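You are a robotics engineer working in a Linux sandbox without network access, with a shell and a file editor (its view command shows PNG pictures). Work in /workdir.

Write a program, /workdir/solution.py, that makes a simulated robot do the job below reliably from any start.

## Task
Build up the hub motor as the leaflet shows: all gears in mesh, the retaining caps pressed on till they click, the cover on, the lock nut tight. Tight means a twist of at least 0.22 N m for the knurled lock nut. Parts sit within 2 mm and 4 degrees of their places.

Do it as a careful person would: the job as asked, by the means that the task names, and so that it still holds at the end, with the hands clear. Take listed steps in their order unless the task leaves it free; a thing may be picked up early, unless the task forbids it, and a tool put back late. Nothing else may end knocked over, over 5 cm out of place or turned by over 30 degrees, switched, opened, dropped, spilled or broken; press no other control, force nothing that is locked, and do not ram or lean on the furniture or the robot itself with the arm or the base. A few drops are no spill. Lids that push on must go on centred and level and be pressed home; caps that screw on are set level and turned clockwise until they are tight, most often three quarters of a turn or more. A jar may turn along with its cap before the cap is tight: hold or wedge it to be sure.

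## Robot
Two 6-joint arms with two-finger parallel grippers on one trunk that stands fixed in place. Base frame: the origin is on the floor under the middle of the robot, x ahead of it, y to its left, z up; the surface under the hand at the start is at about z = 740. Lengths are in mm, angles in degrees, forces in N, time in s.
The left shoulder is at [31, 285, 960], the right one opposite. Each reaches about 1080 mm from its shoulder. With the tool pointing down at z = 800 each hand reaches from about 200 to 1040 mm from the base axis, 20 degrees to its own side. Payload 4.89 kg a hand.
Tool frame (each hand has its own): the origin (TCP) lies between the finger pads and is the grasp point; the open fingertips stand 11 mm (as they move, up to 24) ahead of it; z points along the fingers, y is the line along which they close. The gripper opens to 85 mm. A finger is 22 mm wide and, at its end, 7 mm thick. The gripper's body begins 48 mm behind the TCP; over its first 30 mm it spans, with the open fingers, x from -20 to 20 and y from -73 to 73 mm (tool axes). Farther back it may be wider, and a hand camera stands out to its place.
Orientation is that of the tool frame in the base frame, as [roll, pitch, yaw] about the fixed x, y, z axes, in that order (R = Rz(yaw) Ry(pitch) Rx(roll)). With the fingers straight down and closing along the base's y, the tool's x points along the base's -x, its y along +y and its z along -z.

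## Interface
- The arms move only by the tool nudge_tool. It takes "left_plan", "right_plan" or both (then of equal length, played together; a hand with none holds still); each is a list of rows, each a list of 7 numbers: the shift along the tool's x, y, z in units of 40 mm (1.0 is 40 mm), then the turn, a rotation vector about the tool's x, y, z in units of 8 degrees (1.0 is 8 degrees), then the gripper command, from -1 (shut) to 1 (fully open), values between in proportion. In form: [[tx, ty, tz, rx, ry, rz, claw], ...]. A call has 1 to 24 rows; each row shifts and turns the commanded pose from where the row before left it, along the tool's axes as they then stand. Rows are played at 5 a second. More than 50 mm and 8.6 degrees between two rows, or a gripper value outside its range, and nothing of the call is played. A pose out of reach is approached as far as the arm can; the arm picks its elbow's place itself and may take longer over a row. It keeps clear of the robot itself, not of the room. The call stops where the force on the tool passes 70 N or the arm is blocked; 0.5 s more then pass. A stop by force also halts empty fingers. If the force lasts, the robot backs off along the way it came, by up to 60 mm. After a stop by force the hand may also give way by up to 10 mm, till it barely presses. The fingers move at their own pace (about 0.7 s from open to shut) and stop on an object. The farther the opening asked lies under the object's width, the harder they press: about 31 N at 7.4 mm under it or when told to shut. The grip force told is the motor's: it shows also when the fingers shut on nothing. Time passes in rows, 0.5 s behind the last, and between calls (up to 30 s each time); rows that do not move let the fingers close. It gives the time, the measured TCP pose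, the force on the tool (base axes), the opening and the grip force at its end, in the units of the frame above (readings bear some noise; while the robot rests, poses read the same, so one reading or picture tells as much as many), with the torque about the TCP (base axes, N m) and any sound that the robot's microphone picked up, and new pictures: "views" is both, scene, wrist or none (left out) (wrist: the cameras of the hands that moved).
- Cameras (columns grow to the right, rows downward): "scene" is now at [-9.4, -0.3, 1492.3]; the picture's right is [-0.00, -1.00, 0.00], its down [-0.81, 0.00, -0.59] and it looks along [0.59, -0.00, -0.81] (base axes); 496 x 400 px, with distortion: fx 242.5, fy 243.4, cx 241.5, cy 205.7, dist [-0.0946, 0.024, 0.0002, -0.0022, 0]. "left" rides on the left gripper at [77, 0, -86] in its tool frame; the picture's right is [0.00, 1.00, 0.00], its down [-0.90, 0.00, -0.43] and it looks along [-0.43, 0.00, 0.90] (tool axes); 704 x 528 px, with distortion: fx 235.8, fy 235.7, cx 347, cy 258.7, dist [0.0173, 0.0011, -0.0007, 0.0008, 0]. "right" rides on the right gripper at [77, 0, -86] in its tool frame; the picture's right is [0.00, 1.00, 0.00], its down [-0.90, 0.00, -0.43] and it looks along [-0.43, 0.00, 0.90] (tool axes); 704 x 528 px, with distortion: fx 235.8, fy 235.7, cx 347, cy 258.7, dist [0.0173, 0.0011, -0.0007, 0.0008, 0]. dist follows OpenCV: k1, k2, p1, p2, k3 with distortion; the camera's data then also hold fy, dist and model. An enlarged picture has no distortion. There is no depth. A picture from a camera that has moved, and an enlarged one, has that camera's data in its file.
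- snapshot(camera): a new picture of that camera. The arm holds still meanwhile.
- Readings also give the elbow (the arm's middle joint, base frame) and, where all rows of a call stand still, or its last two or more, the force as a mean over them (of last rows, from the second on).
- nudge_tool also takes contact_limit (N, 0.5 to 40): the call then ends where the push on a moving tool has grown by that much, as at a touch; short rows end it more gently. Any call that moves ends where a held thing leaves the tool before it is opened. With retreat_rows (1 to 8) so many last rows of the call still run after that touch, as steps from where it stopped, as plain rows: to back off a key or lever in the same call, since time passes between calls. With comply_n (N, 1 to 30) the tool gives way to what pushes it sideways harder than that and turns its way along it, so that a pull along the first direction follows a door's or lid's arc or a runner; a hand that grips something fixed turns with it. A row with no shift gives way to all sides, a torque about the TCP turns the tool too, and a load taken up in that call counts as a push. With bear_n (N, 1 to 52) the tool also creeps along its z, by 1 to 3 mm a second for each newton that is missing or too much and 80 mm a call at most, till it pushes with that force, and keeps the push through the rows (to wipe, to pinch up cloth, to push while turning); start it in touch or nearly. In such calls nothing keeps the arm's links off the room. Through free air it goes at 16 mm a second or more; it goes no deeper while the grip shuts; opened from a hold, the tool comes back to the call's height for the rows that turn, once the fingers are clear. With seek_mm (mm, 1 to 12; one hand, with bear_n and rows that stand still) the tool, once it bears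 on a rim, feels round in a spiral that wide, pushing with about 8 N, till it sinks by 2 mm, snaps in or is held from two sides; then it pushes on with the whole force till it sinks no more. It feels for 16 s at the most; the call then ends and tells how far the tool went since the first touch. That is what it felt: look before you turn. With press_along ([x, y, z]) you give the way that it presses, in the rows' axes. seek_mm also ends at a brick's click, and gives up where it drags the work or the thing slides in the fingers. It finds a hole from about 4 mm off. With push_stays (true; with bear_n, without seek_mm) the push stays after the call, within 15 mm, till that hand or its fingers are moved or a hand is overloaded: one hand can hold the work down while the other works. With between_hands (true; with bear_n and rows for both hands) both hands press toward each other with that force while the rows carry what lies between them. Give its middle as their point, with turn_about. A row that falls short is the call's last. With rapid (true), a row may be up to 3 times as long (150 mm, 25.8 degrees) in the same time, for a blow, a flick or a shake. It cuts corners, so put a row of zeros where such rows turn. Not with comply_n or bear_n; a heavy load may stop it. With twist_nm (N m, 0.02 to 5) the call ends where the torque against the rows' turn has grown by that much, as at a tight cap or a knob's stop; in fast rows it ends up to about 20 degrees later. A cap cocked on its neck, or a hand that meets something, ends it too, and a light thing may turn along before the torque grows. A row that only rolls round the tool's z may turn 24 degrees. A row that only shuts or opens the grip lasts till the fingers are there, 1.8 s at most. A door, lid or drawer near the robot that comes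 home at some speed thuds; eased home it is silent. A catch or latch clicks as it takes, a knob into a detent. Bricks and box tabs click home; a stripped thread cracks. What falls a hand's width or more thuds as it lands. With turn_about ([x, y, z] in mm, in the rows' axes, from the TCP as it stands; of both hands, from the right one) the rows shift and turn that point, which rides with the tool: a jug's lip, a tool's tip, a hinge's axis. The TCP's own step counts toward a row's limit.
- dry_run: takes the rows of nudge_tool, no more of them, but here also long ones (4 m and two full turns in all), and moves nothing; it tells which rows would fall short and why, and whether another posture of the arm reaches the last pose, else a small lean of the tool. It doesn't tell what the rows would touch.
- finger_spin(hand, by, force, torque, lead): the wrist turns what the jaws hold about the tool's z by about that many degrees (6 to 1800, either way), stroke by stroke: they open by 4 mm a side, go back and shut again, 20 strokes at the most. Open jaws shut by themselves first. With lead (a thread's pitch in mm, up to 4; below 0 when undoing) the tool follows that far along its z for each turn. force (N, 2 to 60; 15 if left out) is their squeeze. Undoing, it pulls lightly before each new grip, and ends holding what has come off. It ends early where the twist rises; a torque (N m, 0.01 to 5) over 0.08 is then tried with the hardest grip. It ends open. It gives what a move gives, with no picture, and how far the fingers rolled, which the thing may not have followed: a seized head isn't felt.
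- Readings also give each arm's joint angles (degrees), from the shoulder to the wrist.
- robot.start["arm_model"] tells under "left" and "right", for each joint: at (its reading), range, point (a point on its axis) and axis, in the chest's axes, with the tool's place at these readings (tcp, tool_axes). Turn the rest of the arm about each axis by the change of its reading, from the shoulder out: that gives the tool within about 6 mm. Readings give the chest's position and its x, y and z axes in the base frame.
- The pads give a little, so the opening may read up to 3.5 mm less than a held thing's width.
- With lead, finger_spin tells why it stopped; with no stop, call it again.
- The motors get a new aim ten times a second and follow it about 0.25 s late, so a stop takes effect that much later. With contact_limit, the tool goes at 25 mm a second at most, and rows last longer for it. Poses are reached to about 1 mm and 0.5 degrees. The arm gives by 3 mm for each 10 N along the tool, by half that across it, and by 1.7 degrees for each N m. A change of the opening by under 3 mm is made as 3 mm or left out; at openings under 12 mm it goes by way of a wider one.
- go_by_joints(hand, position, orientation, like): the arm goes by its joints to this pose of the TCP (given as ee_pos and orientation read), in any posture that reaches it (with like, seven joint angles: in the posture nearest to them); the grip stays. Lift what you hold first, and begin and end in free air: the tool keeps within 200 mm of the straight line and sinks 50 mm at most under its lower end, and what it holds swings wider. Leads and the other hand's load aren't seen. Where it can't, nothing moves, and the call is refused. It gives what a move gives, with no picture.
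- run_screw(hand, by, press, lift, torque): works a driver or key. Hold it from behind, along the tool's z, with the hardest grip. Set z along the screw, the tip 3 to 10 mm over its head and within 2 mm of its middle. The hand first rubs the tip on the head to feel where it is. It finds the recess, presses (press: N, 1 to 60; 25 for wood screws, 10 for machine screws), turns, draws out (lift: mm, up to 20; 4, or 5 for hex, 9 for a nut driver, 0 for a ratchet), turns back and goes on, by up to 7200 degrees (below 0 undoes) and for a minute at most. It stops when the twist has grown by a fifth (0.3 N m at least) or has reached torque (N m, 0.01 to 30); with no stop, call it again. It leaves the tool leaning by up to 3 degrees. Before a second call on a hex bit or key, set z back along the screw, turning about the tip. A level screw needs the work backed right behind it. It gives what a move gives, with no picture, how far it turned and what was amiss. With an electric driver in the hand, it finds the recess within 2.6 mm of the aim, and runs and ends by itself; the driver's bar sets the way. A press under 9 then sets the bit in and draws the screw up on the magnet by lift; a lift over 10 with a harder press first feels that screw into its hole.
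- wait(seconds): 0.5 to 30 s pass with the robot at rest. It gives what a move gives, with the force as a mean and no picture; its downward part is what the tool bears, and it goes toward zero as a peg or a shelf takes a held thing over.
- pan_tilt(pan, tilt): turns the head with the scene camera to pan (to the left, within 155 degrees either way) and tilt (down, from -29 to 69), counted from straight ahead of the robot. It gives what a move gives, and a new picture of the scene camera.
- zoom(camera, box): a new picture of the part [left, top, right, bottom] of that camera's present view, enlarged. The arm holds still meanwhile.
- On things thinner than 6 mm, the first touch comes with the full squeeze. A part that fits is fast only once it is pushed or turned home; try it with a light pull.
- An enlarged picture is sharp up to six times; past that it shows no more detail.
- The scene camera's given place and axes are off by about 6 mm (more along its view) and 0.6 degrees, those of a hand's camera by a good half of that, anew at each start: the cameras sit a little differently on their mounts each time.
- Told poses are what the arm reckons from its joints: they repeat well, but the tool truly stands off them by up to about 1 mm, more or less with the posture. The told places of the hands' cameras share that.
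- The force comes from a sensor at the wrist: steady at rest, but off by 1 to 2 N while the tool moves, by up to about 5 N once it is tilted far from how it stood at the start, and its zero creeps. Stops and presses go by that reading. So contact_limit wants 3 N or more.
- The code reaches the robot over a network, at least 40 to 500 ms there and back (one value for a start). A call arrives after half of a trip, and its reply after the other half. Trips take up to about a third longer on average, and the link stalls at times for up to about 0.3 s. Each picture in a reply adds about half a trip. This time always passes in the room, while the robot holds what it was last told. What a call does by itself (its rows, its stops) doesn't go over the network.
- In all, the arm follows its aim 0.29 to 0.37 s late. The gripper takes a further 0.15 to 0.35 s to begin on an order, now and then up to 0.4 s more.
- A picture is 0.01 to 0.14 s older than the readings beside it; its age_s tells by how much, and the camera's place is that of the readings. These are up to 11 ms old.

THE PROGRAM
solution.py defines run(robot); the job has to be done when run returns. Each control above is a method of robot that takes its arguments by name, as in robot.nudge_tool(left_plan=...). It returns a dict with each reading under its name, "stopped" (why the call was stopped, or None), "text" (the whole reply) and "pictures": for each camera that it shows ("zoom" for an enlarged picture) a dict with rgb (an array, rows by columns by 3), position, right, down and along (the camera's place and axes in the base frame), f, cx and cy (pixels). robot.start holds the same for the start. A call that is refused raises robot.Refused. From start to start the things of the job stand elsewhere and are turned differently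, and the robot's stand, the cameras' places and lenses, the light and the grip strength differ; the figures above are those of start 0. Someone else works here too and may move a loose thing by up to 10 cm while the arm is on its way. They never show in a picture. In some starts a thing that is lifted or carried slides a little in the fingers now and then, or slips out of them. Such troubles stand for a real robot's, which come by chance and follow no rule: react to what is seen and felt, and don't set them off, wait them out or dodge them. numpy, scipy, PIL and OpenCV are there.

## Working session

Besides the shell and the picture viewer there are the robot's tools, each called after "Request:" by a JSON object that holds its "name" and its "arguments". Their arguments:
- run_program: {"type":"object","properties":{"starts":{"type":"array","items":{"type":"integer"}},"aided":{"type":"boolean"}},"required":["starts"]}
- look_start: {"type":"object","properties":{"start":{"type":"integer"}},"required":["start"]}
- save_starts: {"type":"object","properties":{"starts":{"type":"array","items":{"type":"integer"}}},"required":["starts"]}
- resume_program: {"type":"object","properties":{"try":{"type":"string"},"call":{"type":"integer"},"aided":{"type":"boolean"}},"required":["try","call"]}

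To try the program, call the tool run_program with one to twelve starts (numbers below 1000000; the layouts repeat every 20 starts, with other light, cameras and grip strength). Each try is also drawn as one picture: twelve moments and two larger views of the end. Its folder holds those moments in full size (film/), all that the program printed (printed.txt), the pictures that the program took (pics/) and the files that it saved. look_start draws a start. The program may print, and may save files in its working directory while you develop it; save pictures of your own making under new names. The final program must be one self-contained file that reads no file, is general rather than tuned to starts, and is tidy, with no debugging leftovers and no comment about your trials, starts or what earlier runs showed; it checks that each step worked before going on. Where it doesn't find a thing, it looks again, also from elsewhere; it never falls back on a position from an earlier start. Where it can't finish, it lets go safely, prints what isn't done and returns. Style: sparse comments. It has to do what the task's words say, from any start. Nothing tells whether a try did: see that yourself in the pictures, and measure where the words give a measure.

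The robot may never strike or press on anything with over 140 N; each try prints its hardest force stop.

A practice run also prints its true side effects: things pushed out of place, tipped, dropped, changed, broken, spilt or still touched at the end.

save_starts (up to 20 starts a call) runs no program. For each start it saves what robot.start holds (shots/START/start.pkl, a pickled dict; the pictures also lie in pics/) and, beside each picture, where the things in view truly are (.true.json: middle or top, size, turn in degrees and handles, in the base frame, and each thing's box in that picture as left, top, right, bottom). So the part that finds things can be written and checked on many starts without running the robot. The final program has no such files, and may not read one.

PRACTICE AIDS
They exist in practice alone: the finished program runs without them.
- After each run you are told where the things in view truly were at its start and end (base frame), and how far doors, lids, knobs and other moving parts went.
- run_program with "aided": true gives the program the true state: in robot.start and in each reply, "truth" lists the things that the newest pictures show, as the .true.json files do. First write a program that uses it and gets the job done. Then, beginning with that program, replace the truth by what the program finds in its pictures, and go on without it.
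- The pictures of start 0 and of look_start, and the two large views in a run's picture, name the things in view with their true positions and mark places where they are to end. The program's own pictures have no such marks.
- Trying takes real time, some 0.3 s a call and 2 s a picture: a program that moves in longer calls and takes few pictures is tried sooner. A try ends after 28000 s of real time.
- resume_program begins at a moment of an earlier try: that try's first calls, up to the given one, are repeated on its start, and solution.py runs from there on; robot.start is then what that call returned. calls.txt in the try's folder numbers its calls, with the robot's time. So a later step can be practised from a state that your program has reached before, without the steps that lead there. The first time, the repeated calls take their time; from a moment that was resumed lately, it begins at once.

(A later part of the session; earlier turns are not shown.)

Request:
{"name": "run_program", "arguments": {"starts": [40,41,42,43,44,45,46,47,48,49,50,51], "aided": true}}

```text
start 40: the program ran to its end; ended at 318 s after 203 calls; force stops 0; side effects: none; picture: runs/015_start40/film.png
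truly, at the start (base frame, mm): ring gear middle [424.0, 107.0, 746.0], turned -1.0 degrees; sun gear middle [438.0, 304.0, 749.0], turned 56.0 degrees; ball bearing middle [674.0, 48.0, 746.0], turned 105.0 degrees; planet gear middle [661.0, -352.0, 747.0], turned -86.0 degrees; ball bearing middle [431.0, 14.0, 746.0], turned -29.0 degrees; planet gear middle [722.0, -102.0, 747.0], turned -79.0 degrees; ball bearing middle [417.0, -95.0, 746.0], turned 53.0 degrees; planet gear middle [696.0, -30.0, 747.0], turned 156.0 degrees; side cover middle [690.0, 166.0, 760.0], turned -89.0 degrees; retaining cap middle [499.0, -309.0, 744.0], turned 130.0 degrees; retaining cap middle [563.0, -135.0, 744.0], turned -41.0 degrees; retaining cap middle [698.0, -267.0, 744.0], turned -16.0 degrees; knurled lock nut middle [460.0, 384.0, 746.0], turned 40.0 degrees
truly, at the end (base frame, mm): ring gear middle [426.0, 105.0, 746.0], turned -1.0 degrees; sun gear middle [498.0, 94.0, 755.0], turned -159.0 degrees; ball bearing middle [609.0, 2.0, 811.0], turned 22.0 degrees; planet gear middle [661.0, -352.0, 747.0], turned -86.0 degrees; ball bearing middle [584.0, 85.0, 746.0], turned 41.0 degrees; planet gear middle [722.0, -102.0, 747.0], turned -79.0 degrees; ball bearing middle [544.0, -89.0, 746.0], turned 51.0 degrees; planet gear middle [696.0, -30.0, 747.0], turned 156.0 degrees; side cover middle [690.0, 166.0, 760.0], turned -89.0 degrees; retaining cap middle [499.0, -309.0, 744.0], turned 130.0 degrees; retaining cap middle [563.0, -135.0, 744.0], turned -41.0 degrees; retaining cap middle [698.0, -267.0, 744.0], turned -16.0 degrees; knurled lock nut middle [460.0, 384.0, 746.0], turned 40.0 degrees; leaflet middle [870.0, -40.0, 873.0], turned -90.0 degrees
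skip ring gear Lost()
sun gear r 67 -> [-38.  99. -47.] r 106.0 90
ball bearing r 45 -> [53.  1.  9.] r 53.0 13
ball bearing r 66 -> [ 28.  84. -56.] r 89.0 0
ball bearing r 70 -> [-12. -90. -56.] r 91.0 0

start 41: the program crashed; ended at 217 s after 127 calls; force stops 2, the hardest at 78 N; side effects: none; picture: runs/015_start41/film.png
truly, at the start (base frame, mm): ring gear middle [479.0, 21.0, 746.0], turned -107.0 degrees; sun gear middle [601.0, 221.0, 749.0], turned 173.0 degrees; ball bearing middle [723.0, -218.0, 746.0], turned -124.0 degrees; planet gear middle [799.0, 5.0, 747.0], turned 97.0 degrees; ball bearing middle [717.0, -290.0, 746.0], turned 143.0 degrees; planet gear middle [786.0, -232.0, 747.0], turned 57.0 degrees; ball bearing middle [768.0, -386.0, 746.0], turned 19.0 degrees; planet gear middle [542.0, -203.0, 747.0], turned -110.0 degrees; side cover middle [767.0, 163.0, 760.0], turned -68.0 degrees; retaining cap middle [481.0, -274.0, 744.0], turned 79.0 degrees; retaining cap middle [497.0, -383.0, 744.0], turned -157.0 degrees; retaining cap middle [782.0, -66.0, 744.0], turned -27.0 degrees; knurled lock nut middle [666.0, 307.0, 746.0], turned -170.0 degrees
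truly, at the end (base frame, mm): ring gear middle [626.0, -58.0, 811.0], turned 25.0 degrees; sun gear middle [601.0, 221.0, 749.0], turned 173.0 degrees; ball bearing middle [723.0, -218.0, 746.0], turned -124.0 degrees; planet gear middle [799.0, 5.0, 747.0], turned 97.0 degrees; ball bearing middle [717.0, -290.0, 746.0], turned 143.0 degrees; planet gear middle [786.0, -232.0, 747.0], turned 57.0 degrees; ball bearing middle [768.0, -386.0, 746.0], turned 19.0 degrees; planet gear middle [542.0, -203.0, 747.0], turned -110.0 degrees; side cover middle [767.0, 163.0, 760.0], turned -68.0 degrees; retaining cap middle [481.0, -274.0, 744.0], turned 79.0 degrees; retaining cap middle [497.0, -383.0, 744.0], turned -157.0 degrees; retaining cap middle [782.0, -66.0, 744.0], turned -27.0 degrees; knurled lock nut middle [666.0, 307.0, 746.0], turned -170.0 degrees; leaflet middle [975.0, -34.0, 873.0], turned -88.0 degrees
Traceback (most recent call last):
  File "solution.py", line 989, in run
    job.fit(part, pin)
    ~~~~~~~^^^^^^^^^^^
  File "solution.py", line 871, in fit
    raise Trouble(f'the {part.name} does not sit in its place')
<run_path>.Trouble: the ring gear does not sit in its place

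start 42: the program ran to its end; ended at 717 s after 452 calls; force stops 0; side effects: none; picture: runs/015_start42/film.png
truly, at the start (base frame, mm): ring gear middle [454.0, 121.0, 746.0], turned 80.0 degrees; sun gear middle [709.0, 40.0, 749.0], turned 143.0 degrees; ball bearing middle [502.0, -344.0, 746.0], turned 32.0 degrees; planet gear middle [373.0, -150.0, 747.0], turned -4.0 degrees; ball bearing middle [681.0, -38.0, 746.0], turned -68.0 degrees; planet gear middle [473.0, -277.0, 747.0], turned 89.0 degrees; ball bearing middle [496.0, -141.0, 746.0], turned -16.0 degrees; planet gear middle [590.0, -158.0, 747.0], turned 26.0 degrees; side cover middle [746.0, 299.0, 760.0], turned -143.0 degrees; retaining cap middle [653.0, -237.0, 744.0], turned 48.0 degrees; retaining cap middle [650.0, -136.0, 744.0], turned -108.0 degrees; retaining cap middle [697.0, -298.0, 744.0], turned -142.0 degrees; knurled lock nut middle [358.0, 244.0, 746.0], turned 20.0 degrees; leaflet middle [880.0, -58.0, 873.0], turned -89.0 degrees
truly, at the end (base frame, mm): ring gear middle [556.0, 0.0, 808.0], turned 115.0 degrees; sun gear middle [556.0, 0.0, 811.0], turned 139.0 degrees; ball bearing middle [540.0, -27.0, 808.0], turned 34.0 degrees; planet gear middle [376.0, 81.0, 759.0], turned 79.0 degrees; ball bearing middle [588.0, 0.0, 808.0], turned -66.0 degrees; planet gear middle [495.0, -97.0, 747.0], turned 120.0 degrees; ball bearing middle [540.0, 27.0, 808.0], turned -14.0 degrees; planet gear middle [588.0, 0.0, 809.0], turned 24.0 degrees; side cover middle [746.0, 299.0, 760.0], turned -143.0 degrees; retaining cap middle [515.0, 89.0, 744.0], turned 62.0 degrees; retaining cap middle [600.0, -9.0, 823.0], turned -108.0 degrees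; retaining cap middle [535.0, -37.0, 824.0], turned -154.0 degrees; knurled lock nut middle [358.0, 244.0, 746.0], turned 20.0 degrees; leaflet middle [880.0, -58.0, 873.0], turned -89.0 degrees
planet gear r 94 -> [-181.   81.  -43.] r 198.0 90
planet gear r 80 -> [-62. -97. -55.] r 115.0 180
retaining cap r 43 -> [43. -9. 21.] r 44.0 22
retaining cap r 70 -> [-42.  89. -58.] r 98.0 0
retaining cap r 40 -> [-22. -37.  22.] r 43.0 28

start 43: the program ran to its end; ended at 326 s after 203 calls; force stops 0; side effects: none; picture: runs/015_start43/film.png
truly, at the start (base frame, mm): ring gear middle [549.0, 60.0, 746.0], turned -100.0 degrees; sun gear middle [654.0, 198.0, 749.0], turned -77.0 degrees; ball bearing middle [366.0, -86.0, 746.0], turned -148.0 degrees; planet gear middle [428.0, -31.0, 747.0], turned -67.0 degrees; ball bearing middle [515.0, -468.0, 746.0], turned -25.0 degrees; planet gear middle [680.0, -438.0, 747.0], turned -152.0 degrees; ball bearing middle [680.0, -131.0, 746.0], turned 91.0 degrees; planet gear middle [648.0, -231.0, 747.0], turned -71.0 degrees; side cover middle [375.0, 143.0, 760.0], turned -19.0 degrees; retaining cap middle [682.0, 22.0, 744.0], turned -150.0 degrees; retaining cap middle [393.0, -301.0, 744.0], turned 31.0 degrees; retaining cap middle [455.0, -223.0, 744.0], turned 20.0 degrees; knurled lock nut middle [676.0, 96.0, 746.0], turned 103.0 degrees
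truly, at the end (base frame, mm): ring gear middle [627.0, 100.0, 752.0], turned 44.0 degrees; sun gear middle [573.0, 44.0, 755.0], turned 137.0 degrees; ball bearing middle [521.0, -69.0, 813.0], turned -86.0 degrees; planet gear middle [428.0, -31.0, 747.0], turned -67.0 degrees; ball bearing middle [517.0, -420.0, 746.0], turned -24.0 degrees; planet gear middle [680.0, -438.0, 747.0], turned -152.0 degrees; ball bearing middle [577.0, -114.0, 808.0], turned 9.0 degrees; planet gear middle [648.0, -231.0, 747.0], turned -71.0 degrees; side cover middle [375.0, 143.0, 760.0], turned -19.0 degrees; retaining cap middle [682.0, 22.0, 744.0], turned -150.0 degrees; retaining cap middle [393.0, -301.0, 744.0], turned 31.0 degrees; retaining cap middle [455.0, -223.0, 744.0], turned 20.0 degrees; knurled lock nut middle [676.0, 96.0, 746.0], turned 103.0 degrees; leaflet middle [878.0, -150.0, 873.0], turned -90.0 degrees
ring gear r 73 -> [ 72. 199. -50.] r 212.0 173
sun gear r 72 -> [ 18. 143. -47.] r 144.0 90
ball bearing r 54 -> [ 22. -15.   6.] r 26.0 180
ball bearing r 56 -> [-34.  30.  11.] r 46.0 90
skip ball bearing Lost()

start 44: the program ran to its end; ended at 444 s after 289 calls; force stops 0; side effects: none; picture: runs/015_start44/film.png
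truly, at the start (base frame, mm): ring gear middle [428.0, 6.0, 746.0], turned 149.0 degrees; sun gear middle [360.0, 171.0, 749.0], turned 25.0 degrees; ball bearing middle [736.0, -160.0, 746.0], turned -44.0 degrees; planet gear middle [719.0, -4.0, 747.0], turned -66.0 degrees; ball bearing middle [638.0, -373.0, 746.0], turned -172.0 degrees; planet gear middle [681.0, -222.0, 747.0], turned 160.0 degrees; ball bearing middle [687.0, -133.0, 746.0], turned -93.0 degrees; planet gear middle [770.0, -305.0, 747.0], turned -8.0 degrees; side cover middle [717.0, 112.0, 760.0], turned -82.0 degrees; retaining cap middle [692.0, -304.0, 744.0], turned -69.0 degrees; retaining cap middle [491.0, -423.0, 744.0], turned -126.0 degrees; retaining cap middle [587.0, -241.0, 744.0], turned 103.0 degrees; knurled lock nut middle [582.0, 289.0, 746.0], turned -122.0 degrees
truly, at the end (base frame, mm): ring gear middle [606.0, -50.0, 808.0], turned 148.0 degrees; sun gear middle [606.0, -50.0, 811.0], turned 19.0 degrees; ball bearing middle [813.0, -207.0, 751.0], turned -55.0 degrees; planet gear middle [797.0, -165.0, 747.0], turned 170.0 degrees; ball bearing middle [601.0, -100.0, 820.0], turned -171.0 degrees; planet gear middle [521.0, -143.0, 747.0], turned 160.0 degrees; ball bearing middle [568.0, -42.0, 814.0], turned -175.0 degrees; planet gear middle [770.0, -305.0, 747.0], turned -8.0 degrees; side cover middle [717.0, 112.0, 760.0], turned -82.0 degrees; retaining cap middle [692.0, -304.0, 744.0], turned -69.0 degrees; retaining cap middle [491.0, -423.0, 744.0], turned -126.0 degrees; retaining cap middle [587.0, -241.0, 744.0], turned 103.0 degrees; knurled lock nut middle [582.0, 289.0, 746.0], turned -122.0 degrees; leaflet middle [920.0, -90.0, 873.0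], turned -90.0 degrees
ball bearing r 57 -> [132.  49. -44.] r 140.0 63
ball bearing r 38 -> [-35.   8.  12.] r 36.0 126
ball bearing r 50 -> [ -3. -50.  18.] r 50.0 0
planet gear r 73 -> [ 193. -115.  -55.] r 224.0 0
skip planet gear Lost()

start 45: the program ran to its end; ended at 643 s after 437 calls; force stops 0; side effects: gb cap0 on the floor; picture: runs/015_start45/film.png
truly, at the start (base frame, mm): ring gear middle [517.0, 60.0, 746.0], turned 151.0 degrees; sun gear middle [617.0, 190.0, 749.0], turned 60.0 degrees; ball bearing middle [757.0, -190.0, 746.0], turned 103.0 degrees; planet gear middle [680.0, -302.0, 747.0], turned -66.0 degrees; ball bearing middle [587.0, -234.0, 746.0], turned -169.0 degrees; planet gear middle [800.0, -18.0, 747.0], turned 157.0 degrees; ball bearing middle [656.0, -157.0, 746.0], turned 37.0 degrees; planet gear middle [755.0, -387.0, 747.0], turned 26.0 degrees; side cover middle [761.0, 179.0, 760.0], turned -178.0 degrees; retaining cap middle [784.0, -333.0, 744.0], turned 0.0 degrees; retaining cap middle [498.0, -343.0, 744.0], turned 119.0 degrees; retaining cap middle [555.0, -305.0, 744.0], turned -120.0 degrees; knurled lock nut middle [551.0, 217.0, 746.0], turned -129.0 degrees; battery cell middle [641.0, -770.0, 781.0], turned -90.0 degrees; battery cell middle [691.0, -770.0, 781.0], turned -90.0 degrees
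truly, at the end (base frame, mm): 
planet gear r 85 -> [-17.  95. -55.] r 96.0 180
planet gear r 72 -> [ -64. -223.  -55.] r 232.0 180
retaining cap r 81 -> [-308.  991. -789.] r 1038.0 90
retaining cap r 46 -> [-7. 47. 17.] r 47.0 3
gone retaining cap

start 46: the program ran to its end; ended at 619 s after 324 calls; force stops 0; side effects: none; picture: runs/015_start46/film.png
truly, at the start (base frame, mm): ring gear middle [308.0, 177.0, 746.0], turned -64.0 degrees; sun gear middle [452.0, 300.0, 749.0], turned -12.0 degrees; ball bearing middle [506.0, -88.0, 746.0], turned -66.0 degrees; planet gear middle [385.0, -204.0, 747.0], turned 24.0 degrees; ball bearing middle [613.0, -266.0, 746.0], turned -67.0 degrees; planet gear middle [709.0, -156.0, 747.0], turned -126.0 degrees; ball bearing middle [619.0, -174.0, 746.0], turned -123.0 degrees; planet gear middle [594.0, -72.0, 747.0], turned -100.0 degrees; side cover middle [751.0, 407.0, 760.0], turned -178.0 degrees; retaining cap middle [701.0, -58.0, 744.0], turned 145.0 degrees; retaining cap middle [696.0, 9.0, 744.0], turned 131.0 degrees; retaining cap middle [685.0, 168.0, 744.0], turned -2.0 degrees; knurled lock nut middle [591.0, -12.0, 746.0], turned -163.0 degrees; leaflet middle [870.0, 60.0, 873.0], turned -90.0 degrees
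truly, at the end (base frame, mm): ring gear middle [556.0, 100.0, 808.0], turned -65.0 degrees; sun gear middle [556.0, 100.0, 811.0], turned -20.0 degrees; ball bearing middle [583.0, 73.0, 813.0], turned -126.0 degrees; planet gear middle [385.0, -204.0, 747.0], turned 24.0 degrees; ball bearing middle [428.0, 33.0, 746.0], turned 146.0 degrees; planet gear middle [418.0, 242.0, 747.0], turned -118.0 degrees; ball bearing middle [533.0, 112.0, 813.0], turned 125.0 degrees; planet gear middle [738.0, 171.0, 747.0], turned -91.0 degrees; side cover middle [751.0, 407.0, 760.0], turned -178.0 degrees; retaining cap middle [701.0, -58.0, 744.0], turned 145.0 degrees; retaining cap middle [696.0, 9.0, 744.0], turned 131.0 degrees; retaining cap middle [685.0, 168.0, 744.0], turned -2.0 degrees; knurled lock nut middle [591.0, -12.0, 746.0], turned -163.0 degrees
ball bearing r 41 -> [ 27. -27.  11.] r 38.0 90
ball bearing r 39 -> [-23.  12.  11.] r 26.0 90
ball bearing r 55 -> [-128.  -67.  -56.] r 144.0 180
planet gear r 82 -> [182.  71. -55.] r 195.0 180
planet gear r 71 -> [-138.  142.  -55.] r 198.0 0

start 47: the program crashed; ended at 231 s after 126 calls; force stops 2, the hardest at 78 N; side effects: none; picture: runs/015_start47/film.png
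truly, at the start (base frame, mm): ring gear middle [403.0, 177.0, 746.0], turned 9.0 degrees; sun gear middle [646.0, 109.0, 749.0], turned 153.0 degrees; ball bearing middle [452.0, 62.0, 746.0], turned -8.0 degrees; planet gear middle [647.0, -197.0, 747.0], turned -79.0 degrees; ball bearing middle [700.0, -292.0, 746.0], turned -122.0 degrees; planet gear middle [755.0, -229.0, 747.0], turned -101.0 degrees; ball bearing middle [721.0, -101.0, 746.0], turned 97.0 degrees; planet gear middle [451.0, -204.0, 747.0], turned 32.0 degrees; side cover middle [746.0, 231.0, 760.0], turned 74.0 degrees; retaining cap middle [446.0, -132.0, 744.0], turned 80.0 degrees; retaining cap middle [779.0, -334.0, 744.0], turned -123.0 degrees; retaining cap middle [503.0, -407.0, 744.0], turned -75.0 degrees; knurled lock nut middle [702.0, 60.0, 746.0], turned 10.0 degrees
truly, at the end (base frame, mm): ring gear middle [566.0, -55.0, 810.0], turned 116.0 degrees; sun gear middle [646.0, 109.0, 749.0], turned 153.0 degrees; ball bearing middle [452.0, 62.0, 746.0], turned -8.0 degrees; planet gear middle [647.0, -197.0, 747.0], turned -79.0 degrees; ball bearing middle [700.0, -292.0, 746.0], turned -122.0 degrees; planet gear middle [755.0, -229.0, 747.0], turned -101.0 degrees; ball bearing middle [721.0, -101.0, 746.0], turned 97.0 degrees; planet gear middle [451.0, -204.0, 747.0], turned 32.0 degrees; side cover middle [746.0, 231.0, 760.0], turned 74.0 degrees; retaining cap middle [446.0, -132.0, 744.0], turned 80.0 degrees; retaining cap middle [779.0, -334.0, 744.0], turned -123.0 degrees; retaining cap middle [503.0, -407.0, 744.0], turned -75.0 degrees; knurled lock nut middle [702.0, 60.0, 746.0], turned 10.0 degrees; leaflet middle [925.0, -104.0, 873.0], turned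 -91.0 degrees; battery cell middle [591.0, -770.0, 781.0], turned -90.0 degrees
Traceback (most recent call last):
  File "solution.py", line 989, in run
    job.fit(part, pin)
    ~~~~~~~^^^^^^^^^^^
  File "solution.py", line 871, in fit
    raise Trouble(f'the {part.name} does not sit in its place')
<run_path>.Trouble: the ring gear does not sit in its place

start 48: the program crashed; ended at 238 s after 132 calls; force stops 6, the hardest at 102 N; side effects: none; picture: runs/015_start48/film.png
truly, at the start (base frame, mm): ring gear middle [440.0, 208.0, 746.0], turned 108.0 degrees; sun gear middle [496.0, 375.0, 749.0], turned 16.0 degrees; ball bearing middle [588.0, -247.0, 746.0], turned -122.0 degrees; planet gear middle [643.0, -158.0, 747.0], turned 99.0 degrees; ball bearing middle [790.0, -285.0, 746.0], turned 165.0 degrees; planet gear middle [717.0, -68.0, 747.0], turned -99.0 degrees; ball bearing middle [629.0, -98.0, 746.0], turned -34.0 degrees; planet gear middle [692.0, 81.0, 747.0], turned 82.0 degrees; side cover middle [667.0, 243.0, 760.0], turned -105.0 degrees; retaining cap middle [495.0, -111.0, 744.0], turned 58.0 degrees; retaining cap middle [540.0, -162.0, 744.0], turned -148.0 degrees; retaining cap middle [570.0, -101.0, 744.0], turned 72.0 degrees; knurled lock nut middle [650.0, 375.0, 746.0], turned 85.0 degrees
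truly, at the end (base frame, mm): ring gear middle [555.0, 45.0, 810.0], turned 151.0 degrees; sun gear middle [496.0, 375.0, 749.0], turned 16.0 degrees; ball bearing middle [588.0, -247.0, 746.0], turned -122.0 degrees; planet gear middle [643.0, -158.0, 747.0], turned 99.0 degrees; ball bearing middle [790.0, -285.0, 746.0], turned 165.0 degrees; planet gear middle [717.0, -68.0, 747.0], turned -99.0 degrees; ball bearing middle [629.0, -98.0, 746.0], turned -34.0 degrees; planet gear middle [692.0, 81.0, 747.0], turned 82.0 degrees; side cover middle [667.0, 243.0, 760.0], turned -105.0 degrees; retaining cap middle [495.0, -111.0, 744.0], turned 58.0 degrees; retaining cap middle [540.0, -162.0, 744.0], turned -148.0 degrees; retaining cap middle [570.0, -101.0, 744.0], turned 72.0 degrees; knurled lock nut middle [650.0, 375.0, 746.0], turned 85.0 degrees; leaflet middle [881.0, 0.0, 873.0], turned -90.0 degrees; battery cell middle [541.0, -670.0, 781.0], turned -90.0 degrees; battery cell middle [591.0, -670.0, 781.0], turned -90.0 degrees
Traceback (most recent call last):
  File "solution.py", line 989, in run
    job.fit(part, pin)
    ~~~~~~~^^^^^^^^^^^
  File "solution.py", line 871, in fit
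    raise Trouble(f'the {part.name} does not sit in its place')
<run_path>.Trouble: the ring gear does not sit in its place

start 49: the program ran to its end; ended at 910 s after 490 calls; force stops 0; side effects: none; picture: runs/015_start49/film.png
truly, at the start (base frame, mm): ring gear middle [486.0, 271.0, 746.0], turned -142.0 degrees; sun gear middle [622.0, 228.0, 749.0], turned 35.0 degrees; ball bearing middle [376.0, -17.0, 746.0], turned 78.0 degrees; planet gear middle [684.0, -207.0, 747.0], turned -147.0 degrees; ball bearing middle [622.0, -208.0, 746.0], turned -139.0 degrees; planet gear middle [389.0, 79.0, 747.0], turned 135.0 degrees; ball bearing middle [442.0, 143.0, 746.0], turned 90.0 degrees; planet gear middle [705.0, 24.0, 747.0], turned 147.0 degrees; side cover middle [640.0, 454.0, 760.0], turned -26.0 degrees; retaining cap middle [716.0, 82.0, 744.0], turned -71.0 degrees; retaining cap middle [464.0, -304.0, 744.0], turned 98.0 degrees; retaining cap middle [710.0, -149.0, 744.0], turned -165.0 degrees; knurled lock nut middle [661.0, 287.0, 746.0], turned 179.0 degrees; leaflet middle [873.0, 4.0, 873.0], turned -89.0 degrees
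truly, at the end (base frame, mm): ring gear middle [556.0, 50.0, 808.0], turned -142.0 degrees; sun gear middle [556.0, 50.0, 811.0], turned 42.0 degrees; ball bearing middle [540.0, 77.0, 808.0], turned 74.0 degrees; ball bearing middle [587.0, 50.0, 808.0], turned -135.0 degrees; planet gear middle [494.0, 262.0, 747.0], turned -57.0 degrees; ball bearing middle [540.0, 23.0, 808.0], turned -130.0 degrees; planet gear middle [587.0, 50.0, 809.0], turned 112.0 degrees; side cover middle [640.0, 454.0, 760.0], turned -26.0 degrees; retaining cap middle [758.0, 117.0, 744.0], turned -77.0 degrees; retaining cap middle [546.0, -2.0, 818.0], turned 92.0 degrees; retaining cap middle [438.0, 280.0, 744.0], turned -47.0 degrees; knurled lock nut middle [661.0, 287.0, 746.0], turned 179.0 degrees; leaflet middle [873.0, 4.0, 873.0], turned -89.0 degrees
LOST ball bearing at [ 35. 120.  -6.] [([-180.0, -65.0, -56.0], 0), ([66.0, -256.0, -56.0], 0), ([18.0, 120.0, -56.0], 0)]
planet gear r 59 -> [-62. 214. -55.] r 222.0 180
planet gear r 51 -> [ -55. -761.  -43.] r 763.0 90
retaining cap r 86 -> [202.  69. -58.] r 214.0 180
retaining cap r 65 -> [-118.  232.  -58.] r 260.0 180
retaining cap r 52 -> [-10. -50.  16.] r 51.0 0

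start 50: the program ran to its end; ended at 1096 s after 565 calls; force stops 0; side effects: none; picture: runs/015_start50/film.png
truly, at the start (base frame, mm): ring gear middle [385.0, 73.0, 746.0], turned -7.0 degrees; sun gear middle [663.0, 131.0, 749.0], turned -120.0 degrees; ball bearing middle [386.0, -75.0, 746.0], turned -48.0 degrees; planet gear middle [409.0, -255.0, 747.0], turned 123.0 degrees; ball bearing middle [665.0, -243.0, 746.0], turned -107.0 degrees; planet gear middle [649.0, -172.0, 747.0], turned -47.0 degrees; ball bearing middle [479.0, -170.0, 746.0], turned -50.0 degrees; planet gear middle [694.0, 42.0, 747.0], turned -114.0 degrees; side cover middle [644.0, 258.0, 760.0], turned -14.0 degrees; retaining cap middle [338.0, -99.0, 744.0], turned -5.0 degrees; retaining cap middle [598.0, -233.0, 744.0], turned 160.0 degrees; retaining cap middle [704.0, -316.0, 744.0], turned -103.0 degrees; knurled lock nut middle [792.0, 345.0, 746.0], turned -44.0 degrees
truly, at the end (base frame, mm): ring gear middle [556.0, 50.0, 808.0], turned -6.0 degrees; sun gear middle [556.0, 50.0, 811.0], turned 179.0 degrees; planet gear middle [540.0, 78.0, 809.0], turned 128.0 degrees; planet gear middle [588.0, 50.0, 809.0], turned -53.0 degrees; planet gear middle [540.0, 23.0, 809.0], turned -38.0 degrees; side cover middle [579.0, 85.0, 823.0], turned -20.0 degrees; retaining cap middle [540.0, 77.0, 821.0], turned -4.0 degrees; retaining cap middle [540.0, 23.0, 821.0], turned 171.0 degrees; retaining cap middle [588.0, 50.0, 821.0], turned -102.0 degrees; knurled lock nut middle [777.0, 327.0, 746.0], turned -45.0 degrees; leaflet middle [870.0, 10.0, 873.0], turned -90.0 degrees; battery cell middle [541.0, -670.0, 781.0], turned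 -90.0 degrees; battery cell middle [591.0, -670.0, 781.0], turned -90.0 degrees; battery cell middle [541.0, -720.0, 781.0], turned -90.0 degrees; battery cell middle [591.0, -720.0, 781.0], turned -90.0 degrees; cell block middle [566.0, -720.0, 752.0], turned -90.0 degrees
LOST planet gear at [31.  0. 39.] [([-148.0, -305.0, -54.0], 0), ([92.0, -222.0, -54.0], 0), ([118.0, -9.0, -54.0], 0)]
LOST retaining cap at [  41. -282.  -26.] [([-219.0, -149.0, -57.0], 0), ([38.0, -280.0, -57.0], 0), ([147.0, -366.0, -57.0], 0)]
side cover r 55 -> [22. 35. 22.] r 42.0 40
skip lock nut Lost()

start 51: the program ran to its end; ended at 857 s after 522 calls; force stops 0; side effects: none; picture: runs/015_start51/film.png
truly, at the start (base frame, mm): ring gear middle [578.0, 112.0, 746.0], turned 19.0 degrees; sun gear middle [701.0, 317.0, 749.0], turned 72.0 degrees; ball bearing middle [751.0, -337.0, 746.0], turned -21.0 degrees; planet gear middle [494.0, -204.0, 747.0], turned 55.0 degrees; ball bearing middle [752.0, -260.0, 746.0], turned -151.0 degrees; planet gear middle [611.0, -151.0, 747.0], turned 163.0 degrees; ball bearing middle [590.0, -215.0, 746.0], turned 20.0 degrees; planet gear middle [766.0, -32.0, 747.0], turned -44.0 degrees; side cover middle [764.0, 155.0, 760.0], turned -111.0 degrees; retaining cap middle [485.0, 6.0, 744.0], turned -43.0 degrees; retaining cap middle [751.0, -165.0, 744.0], turned -86.0 degrees; retaining cap middle [367.0, -277.0, 744.0], turned 155.0 degrees; knurled lock nut middle [534.0, 282.0, 746.0], turned -33.0 degrees; leaflet middle [924.0, -155.0, 873.0], turned -90.0 degrees
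truly, at the end (base frame, mm): ring gear middle [606.0, -50.0, 808.0], turned -6.0 degrees; sun gear middle [606.0, -50.0, 811.0], turned 80.0 degrees; ball bearing middle [590.0, -23.0, 808.0], turned -24.0 degrees; planet gear middle [590.0, -77.0, 809.0], turned 52.0 degrees; ball bearing middle [637.0, -50.0, 808.0], turned -152.0 degrees; planet gear middle [590.0, -23.0, 809.0], turned 21.0 degrees; ball bearing middle [590.0, -77.0, 808.0], turned 18.0 degrees; planet gear middle [637.0, -50.0, 809.0], turned -38.0 degrees; side cover middle [652.0, 8.0, 799.0], turned -104.0 degrees; retaining cap middle [502.0, 112.0, 744.0], turned -41.0 degrees; retaining cap middle [724.0, -69.0, 744.0], turned -156.0 degrees; retaining cap middle [549.0, -167.0, 744.0], turned 132.0 degrees; knurled lock nut middle [553.0, 53.0, 755.0], turned 151.0 degrees; leaflet middle [924.0, -155.0, 873.0], turned -90.0 degrees; battery cell middle [591.0, -770.0, 781.0], turned -90.0 degrees
retaining cap r 87 -> [118. -19. -58.] r 119.0 0
retaining cap r 50 -> [-79. 128. -58.] r 151.0 0
retaining cap r 42 -> [ -57. -117.  -58.] r 130.0 180
side cover r 65 -> [45. 58. -3.] r 73.0 47
lock nut r 73 -> [-53. 103. -47.] r 116.0 90
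```

```bash
cd /workdir; ls; wc -l dev/*.py; cat build.py; cat dev/a_vision.py
```

```text
build.py
dev
pics
runs
shots
solution.py
start0
tmp
  314 dev/a_vision.py
  204 dev/b_motion.py
   55 dev/base0.py
  379 dev/c_task.py
  276 dev/c_task_old.py
   93 dev/fit0.py
   10 dev/mk.py
   32 dev/t1.py
   25 dev/t2.py
   27 dev/t3.py
   52 dev/t4.py
   29 dev/t5.py
   22 dev/v0.py
   36 dev/v1.py
   56 dev/x_drops.py
   20 dev/x_nut.py
   71 dev/z_debug.py
 1701 total
import sys,re
final='final' in sys.argv
s=''.join(open(f'dev/{n}.py').read() for n in ['a_vision','b_motion','c_task']+([] if final else ['z_debug']))
if final: s=''.join(l for l in s.splitlines(True) if not l.rstrip().endswith('#D'))
open('solution.py','w').write(s); compile(s,'solution.py','exec'); print(len(s.splitlines()),'lines')
"""Builds up the hub motor: ring gear, sun gear, bearings, planets, caps, cover and lock nut."""
from collections import namedtuple

import cv2
import numpy as np
from scipy import ndimage
from scipy.optimize import least_squares
from scipy.spatial.transform import Rotation

UP = np.array([0.0, 0.0, 1.0])

# The hub, in mm; heights count from its plate.
PLATE_OVER_TABLE = 62.0
PLATE_R, LIP_H = 56.7, 1.5
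PIN_CIRCLE, PIN_H, AXLE_H = 31.5, 20.0, 56.0

# A round edge of a part: radius, depth under the top, the tone that steps there and the sign of that
# step going outward, the way from the top face to it (0: not by the face), and the half of it that
# shows (1 far, -1 near, 0 all).
Edge = namedtuple('Edge', 'r depth tone sign way side')
Teeth = namedtuple('Teeth', 'n face root mid way')
# `width` and `depth` tell how the jaws take it, `slack` how open its height and tilt are in a fit, `seat` is
# the height of its place, `entry` how far over that it meets the hub and `release` where it is let go.
Part = namedtuple('Part', 'name height r width depth slack seat entry release edges teeth')
RING = Part('ring gear', 12, 56, 9, 9, 3, 0, 2, 0,
            (Edge(55.9, 0.6, 'pale', -1, 0, 1), Edge(55.55, 0, 'pale', -1, 0, -1)), Teeth(66, 53.3, 51.4, 50.3, -1))
SUN = Part('sun gear', 18, 15, 29.5, 12, 0, 0, 56, 7,
           (Edge(6.96, 0, 'lum', 1, -1, 0),), Teeth(18, 9.5, 11.54, 12.7, 1))
BEARING = Part('ball bearing', 13, 11, 22, 10, 0, 0, 20, 7,
               (Edge(6.03, 0, 'red', 1, 0, 0), Edge(9.07, 0, 'red', -1, 0, 0)), None)
PLANET = Part('planet gear', 14, 19.5, 38.7, 8, 0, 0, 20, 7.5,
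              (Edge(12.0, 0, 'lum', 1, -1, 0),), Teeth(24, 14.2, 16.05, 17.1, 1))
CAP = Part('retaining cap', 9, 13, 26, 7, 0, 14.2, 6, 2.2,
           (Edge(12.61, 0.6, 'lum', 1, 0, 1), Edge(12.77, 8.9, 'lum', 1, 0, -1)), None)
COVER = Part('side cover', 41, 63, 35, 13, 0, 2.8, 26, 0,
             (Edge(17.47, 0, 'lum', -1, 0, 0), Edge(62.4, 16.1, 'pale', -1, 0, 0)), None)
NUT = Part('lock nut', 12, 15, 30, 9, 0, 43.8, 12.5, 7.4,
           (Edge(7.13, 0, 'lum', 1, -1, 0), Edge(13.93, 0, 'pale', -1, 1, 0)), None)

Pose = namedtuple('Pose', 'top axis phase support')
Sighting = namedtuple('Sighting', 'part xy score')


def rays(degrees):
    a = np.radians(degrees)
    return np.stack([np.cos(a), np.sin(a), 0 * a], -1)


def circle(n):
    return rays(np.arange(n) * 360 / n)


def wrap(a, period=360.0):
    return (a + period / 2) % period - period / 2


def tilt_of(axis):
    return np.degrees(np.arccos(min(1.0, abs(axis[2]))))


def tone(rgb, name):
    r, g, b = np.moveaxis(np.log(rgb + 10), -1, 0)
    return {'lum': (r + g + b) / 3, 'pale': b - r, 'red': r - g}[name]


class View:
    """A picture with its camera; `fix` is the camera's shift and turn on its mount."""

    def __init__(self, picture, fix=np.zeros(6)):
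        self.image = cv2.GaussianBlur(picture['rgb'].astype('f4'), (0, 0), 0.8)
        self.told_pos = np.array(picture['position'], float)
        self.told_axes = np.array([picture[k] for k in ('right', 'down', 'along')], float).T
        self.f = np.array([picture['f'], picture.get('fy') or picture['f']])
        self.c = np.array([picture['cx'], picture['cy']])
        self.dist = picture.get('dist')
        self.correct(fix)

    def correct(self, fix):
        self.pos = self.told_pos + self.told_axes @ fix[:3]
        self.axes = self.told_axes @ Rotation.from_rotvec(fix[3:], degrees=True).as_matrix()

    def slopes(self, points):
        q = (points - self.pos) @ self.axes
        return q[..., :2] / np.maximum(q[..., 2:], 1e-3)

    def project(self, points):
        s = self.slopes(points)
        if self.dist is not None:
            r2 = np.minimum((s ** 2).sum(-1, keepdims=True), 4)
            s = s * (1 + r2 * (self.dist[0] + r2 * self.dist[1]))
        return s * self.f + self.c

    def sample(self, points):
        uv = self.project(points).astype('f4')
        return cv2.remap(self.image, uv[..., 0], uv[..., 1], cv2.INTER_LINEAR, borderValue=(np.nan,) * 3)

    def radii(self, pixels, centre, axis=UP):
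        """How far from `centre` these pixels lie in the plane through it."""
        d = np.c_[(pixels - self.c) / self.f, np.ones(len(pixels))] @ self.axes.T
        hits = self.pos + d * (((centre - self.pos) @ axis) / (d @ axis))[:, None]
        return np.linalg.norm(hits - centre, axis=1)


def grid(centre, half, res):
    gx, gy = (np.arange(-int(h / res), int(h / res) + 1) * res for h in np.broadcast_to(half, 2))
    return centre + np.stack(np.broadcast_arrays(gx[:, None], gy[None, :], 0.0), -1)


def around(plane, r, n=12):
    """The map as it is r cells away, in each of n directions."""
    return np.stack([np.roll(plane, tuple(-np.round(r * u[:2]).astype(int)), (0, 1)) for u in circle(n)])


def spot_hub(view, z):
    """The bright plate within its dark lip: rough middle and score."""
    points = grid(np.array([600.0, 0.0, z]), (330, 450), 3.0)
    lum = tone(view.sample(points), 'lum')
    step = np.nan_to_num(around(lum, 17, 24) - around(lum, 20.7, 24))
    score = np.sort(step, 0)[2:12].mean(0)
    return points[np.unravel_index(score.argmax(), score.shape)], score.max()


def colours(view, points, hub):
    """Maps of how the colour differs from the bare table's, and where the table can be seen."""
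    log = np.log(view.sample(points) + 6)
    sx, sy = np.moveaxis(view.slopes(points), -1, 0)
    seen = framed = np.isfinite(log[..., 0]) & ((sy < 0.12) | (abs(sx) < 0.24) & (sy < 0.6))
    for r, h in ((78, -50), (78, -25), (78, -10), (66, 2), (66, 30), (20, 45), (18, 68)):
        k = (view.pos[2] - points[0, 0, 2]) / (view.pos[2] - hub[2] - h)
        seen = seen & (np.linalg.norm(points[..., :2] - view.pos[:2] - k * (hub - view.pos)[:2], axis=-1) > k * r)
    rg, gb = log[..., 0] - log[..., 1], log[..., 1] - log[..., 2]
    wood = seen & (rg + gb >= np.percentile((rg + gb)[seen], 30))
    lum, rg, gb = (np.where(seen, m - np.median(m[wood]), 0) for m in (log[..., 1], rg, gb))
    return dict(lum=lum, pale=-(rg + gb) / 0.42, red=(rg - np.maximum(gb, 0)) / 0.35, gold=(gb - rg / 2) / 0.5,
                other=np.hypot(rg, gb) / 0.3, seen=seen, framed=framed)


def spot_parts(view, centre, half, hub):
    """Loose parts on the table, a test for places in clear view, and points on the leaflet's foot."""
    res = 1.25
    points = grid(np.r_[centre[:2], hub[2] - PLATE_OVER_TABLE + 13], half, res)
    low, high = colours(view, points, hub), colours(view, points + 14 * UP, hub)

    def at(name, r, maps=low):
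        return around(maps[name], r / res)

    def all_round(*rings):
        return np.partition(np.minimum(np.min(rings, 0), 1), 4, axis=0)[:4].mean(0)

    def some(ring):
        return np.clip(ring, 0, 1).mean(0)

    def clutter(r, maps=low):
        return np.clip(np.sort(at('other', r, maps), 0)[8] - 0.25, 0, 1)

    darker = np.clip((np.median(at('lum', 22), 0) - at('lum', 5).max(0)) / 0.5, 0, 1)
    bored = np.clip((at('lum', 14) - at('lum', 8.5)).mean(0) / 0.2, 0, 1)
    scores = {
        RING: all_round(at('pale', 53.5)) - clutter(63) - clutter(35),
        SUN: (all_round(at('gold', 9.5)) + some(at('gold', 4)) + some(at('gold', 13))) / 2.4
        - some(at('gold', 22)) - clutter(26),
        BEARING: all_round(at('red', 7.6)) - clutter(20) - np.clip(low['red'] - 0.5, 0, 1),
        PLANET: all_round(at('pale', 14.5) / 0.55) * bored - clutter(29),
        CAP: all_round(at('pale', 9), at('pale', 4)) * darker - clutter(22) - 0.3 * some(at('pale', 16)),
        COVER: all_round(at('pale', 30, high), at('pale', 59, high)) - 0.5 * some(at('pale', 67, high))
        - 0.5 * clutter(76, high),
        NUT: all_round(at('pale', 9.5), at('pale', 12)) - clutter(19)
        - np.clip(at('pale', 2.5).mean(0) - 0.4, 0, 1),
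    }
    peaks = []
    for part, score in scores.items():
        score = cv2.GaussianBlur(score.astype('f4'), (0, 0), 0.8)
        for at_peak in zip(*np.nonzero((score == ndimage.maximum_filter(score, 25)) & (score > 0.35))):
            peaks.append(Sighting(part, points[at_peak][:2], float(score[at_peak])))
    found = []
    for s in sorted(peaks, key=lambda s: -s.score):
        if all(np.linalg.norm(s.xy - t.xy) > 20 or RING in (s.part, t.part) and s.part != t.part for t in found):
            found.append(s)

    to_frame, to_hub = (ndimage.distance_transform_edt(np.pad(low[k], 1))[1:-1, 1:-1] * res for k in ('framed', 'seen'))

    def in_view(s):
        i, j = np.round((s.xy - points[0, 0, :2]) / res).astype(int)
        inside = 0 <= i < to_hub.shape[0] and 0 <= j < to_hub.shape[1]
        return inside and to_frame[i, j] > s.part.r + 8 and to_hub[i, j] > s.part.r - 3

    paper = (low['pale'] > 0.3) & (low['lum'] > -0.4) & (points[..., 0] > hub[0] + 130)
    paper = cv2.morphologyEx(paper.astype('u1'), cv2.MORPH_CLOSE, np.ones((3, 3)))
    paper = cv2.morphologyEx(paper, cv2.MORPH_OPEN, np.ones((3, 45)), borderValue=0)
    first = paper.argmax(0)
    foot = [points[i, j] for j, i in enumerate(first) if i > 3 and low['seen'][i - 3, j]]
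    foot = [view.pos + (p - view.pos) * (1 + 13 / (view.pos[2] - p[2])) for p in foot[::4]]
    return found, in_view, foot


def arc(view, centre, side, n):
    u = circle(n)
    away = (centre - view.pos)[:2]
    return u[side * (u[:, :2] @ away) >= 0.15 * abs(side) * np.linalg.norm(away)]


def locate(view, edges, top, reach):
    """The best match of round edges within `reach` of `top`, at its height."""
    res = 0.5 if edges[0].r > 30 else 0.25
    m = int(reach / res)
    score = 0
    for e in edges:
        plane = tone(view.sample(grid(top - e.depth * UP, reach + e.r + 2, res)), e.tone)
        gx, gy = (np.nan_to_num(g) / 0.02 for g in np.gradient(cv2.GaussianBlur(plane, (0, 0), 1.0)))
        for u in arc(view, top, e.side, 72):
            i, j = len(plane) // 2 - m + np.round(u[:2] * e.r / res).astype(int)
            x, y = (g[i:i + 2 * m + 1, j:j + 2 * m + 1] for g in (gx, gy))
            score = score + np.tanh(e.sign * (x * u[0] + y * u[1])) - 0.5 * np.tanh(abs(x * u[1] - y * u[0]))
    i, j = np.unravel_index(score.argmax(), score.shape)
    return top + [(i - m) * res, (j - m) * res, 0]


def edge_pixels(view, edge, top, frame, spokes, reach):
    """Where the edge crosses each spoke: the first step away from the top face, or the strongest."""
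    u = spokes @ frame.T
    step = (edge.way or 1) * (0.12 if edge.r > 30 else 0.06)
    m = int(reach / abs(step)) + 3
    r = edge.r + np.arange(-m, m + 1) * step
    centre = top - edge.depth * frame[:, 2]
    across = np.cross(frame[:, 2], u)[:, None]
    rgb = np.mean([view.sample(centre + k * across + u[:, None] * r[:, None]) for k in np.linspace(-.35, .35, 5)], 0)
    level = np.log(rgb + 10) if edge.way else tone(rgb, edge.tone)
    slope = np.nan_to_num((level[:, 4:] - level[:, :-4]) / (4 * step))
    slope = np.sqrt((slope ** 2).mean(2)) if edge.way else edge.sign * slope
    before, mid, after = slope[:, :-2], slope[:, 1:-1], slope[:, 2:]
    least = np.maximum(0.15 if edge.way else 0.08, 0.15 * slope.max(1, keepdims=True))
    peak = (mid >= before) & (mid > after) & (mid > least)
    k = (peak if edge.way else peak * mid).argmax(1)
    before, mid, after = (a[np.arange(len(k)), k] for a in (before, mid, after))
    r = r[k + 3] + step * np.clip((before - after) / (2 * np.minimum(before - 2 * mid + after, -1e-6)), -1, 1)
    return view.project(centre + u * r[:, None])[peak.any(1)]


def tooth_phase(view, teeth, top, frame):
    """The bearing of one tooth, in degrees."""
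    angles = np.arange(teeth.n * 12) * 30 / teeth.n
    u = (rays(angles) @ frame.T)[:, None]
    mid, face = (np.log(view.sample(top + u * (r + np.linspace(-0.4, 0.4, 5))[:, None]).mean(1) + 10)
                 for r in (teeth.mid, teeth.face))
    alike = np.nan_to_num(np.exp(-((mid - face) ** 2).sum(1) / 0.03))
    return np.degrees(np.angle((alike * np.exp(1j * teeth.n * np.radians(angles))).sum())) / teeth.n


def refine(view, part, top, axis, slack):
    """Fits the part's edges; `slack` tells how far its height (mm) and tilt (degrees) are open."""
    def frame(x):
        return Rotation.from_rotvec([x[3], x[4], 0], degrees=True).as_matrix()

    def misfit(x):
        normal = frame(x)[:, 2]
        errors = [(view.radii(pixels, x[:3] - e.depth * normal, normal) - e.r) / (1 + e.r / 50) for e, pixels in found]
        return np.concatenate(errors + [0.1 * (x - guess)[2:] / max(slack, 1)])

    guess = np.r_[top, Rotation.align_vectors([axis], [UP])[0].as_rotvec(degrees=True)[:2]]
    x, phase, teeth = guess, 0.0, part.teeth
    for window in (1.3, 0.9, 0.6, 0.5):
        marks = [(e, arc(view, x[:3], e.side, 96)) for e in part.edges]
        if teeth and window < 1:
            phase = tooth_phase(view, teeth, x[:3], frame(x))
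            gaps = rays(phase + (np.arange(teeth.n) + 0.5) * 360 / teeth.n).repeat(48 // teeth.n + 1, 0)
            marks.append((Edge(teeth.root, 0, 'lum', 0, teeth.way, 0), gaps))
        found = [(e, edge_pixels(view, e, x[:3], frame(x), spokes, window * (1 + e.r / 50))) for e, spokes in marks]
        free = 5 if slack and window < 1 else 2
        fit = least_squares(lambda y: misfit(np.r_[y, x[free:]]), x[:free], loss='cauchy', f_scale=window / 6, max_nfev=20)
        x = np.r_[fit.x, x[free:]]
    support = np.exp(-(fit.fun[:-3] / 0.2) ** 2).sum() / sum(len(spokes) for _, spokes in marks)
    return Pose(x[:3], frame(x)[:, 2], phase, support)


def measure(view, part, top, reach, slack=0):
    """The pose of an upright part whose top is within `reach` of `top`."""
    top = locate(view, part.edges, top, reach)
    away = (top - view.pos) * [1, 1, 0]
    away /= np.linalg.norm(away)
    return max((refine(view, part, top + k * away, UP, slack) for k in (0, 1, -1)), key=lambda pose: pose.support)


def calibrate(views, hub):
    """The camera's place on its mount, the hub's middle and the misfit, from views of the plate's edge."""
    def misfit(x):
        centre, errors = np.r_[x[6:], hub[2]], []
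        for view, pixels in zip(views, outlines):
            view.correct(x[:6])
            errors.append(np.maximum(view.radii(pixels, centre), view.radii(pixels, centre + LIP_H * UP)) - PLATE_R)
        return np.concatenate(errors)

    edge = Edge(PLATE_R, 0, 'lum', -1, 0, 0)
    x = np.r_[np.zeros(6), hub[:2]]
    for reach, window in ((20, 8), (8, 4), (4, 2)):
        outlines = [edge_pixels(v, edge, locate(v, [edge], hub, reach), np.eye(3), circle(120), window) for v in views]
        x = least_squares(misfit, x, loss='soft_l1', f_scale=0.2).x
        hub, error = np.r_[x[6:], hub[2]], np.median(abs(misfit(x)))
    return x[:6], hub, error


def pin_angle(views, hub):
    """The bearing of a pin: where the outlines of all three match best."""
    angles = np.arange(-60, 60, 0.1)
    score = 0
    for view in views:
        for turn in (0, 120, 240):
            feet = hub + PIN_CIRCLE * rays(angles + turn)
            side = np.cross(feet - view.pos, UP)
            side /= np.linalg.norm(side, axis=1, keepdims=True)
            axis = feet[:, None] + np.linspace(2, PIN_H - 2, 9)[:, None] * UP
            for way in (1, -1):
                inner, outer = (tone(view.sample(axis + way * r * side[:, None]), 'lum') for r in (3.5, 4.5))
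                score = score + np.tanh(np.nan_to_num(outer - inner) / 0.3).sum(1)
    return angles[ndimage.gaussian_filter1d(score, 4, mode='wrap').argmax()]
```

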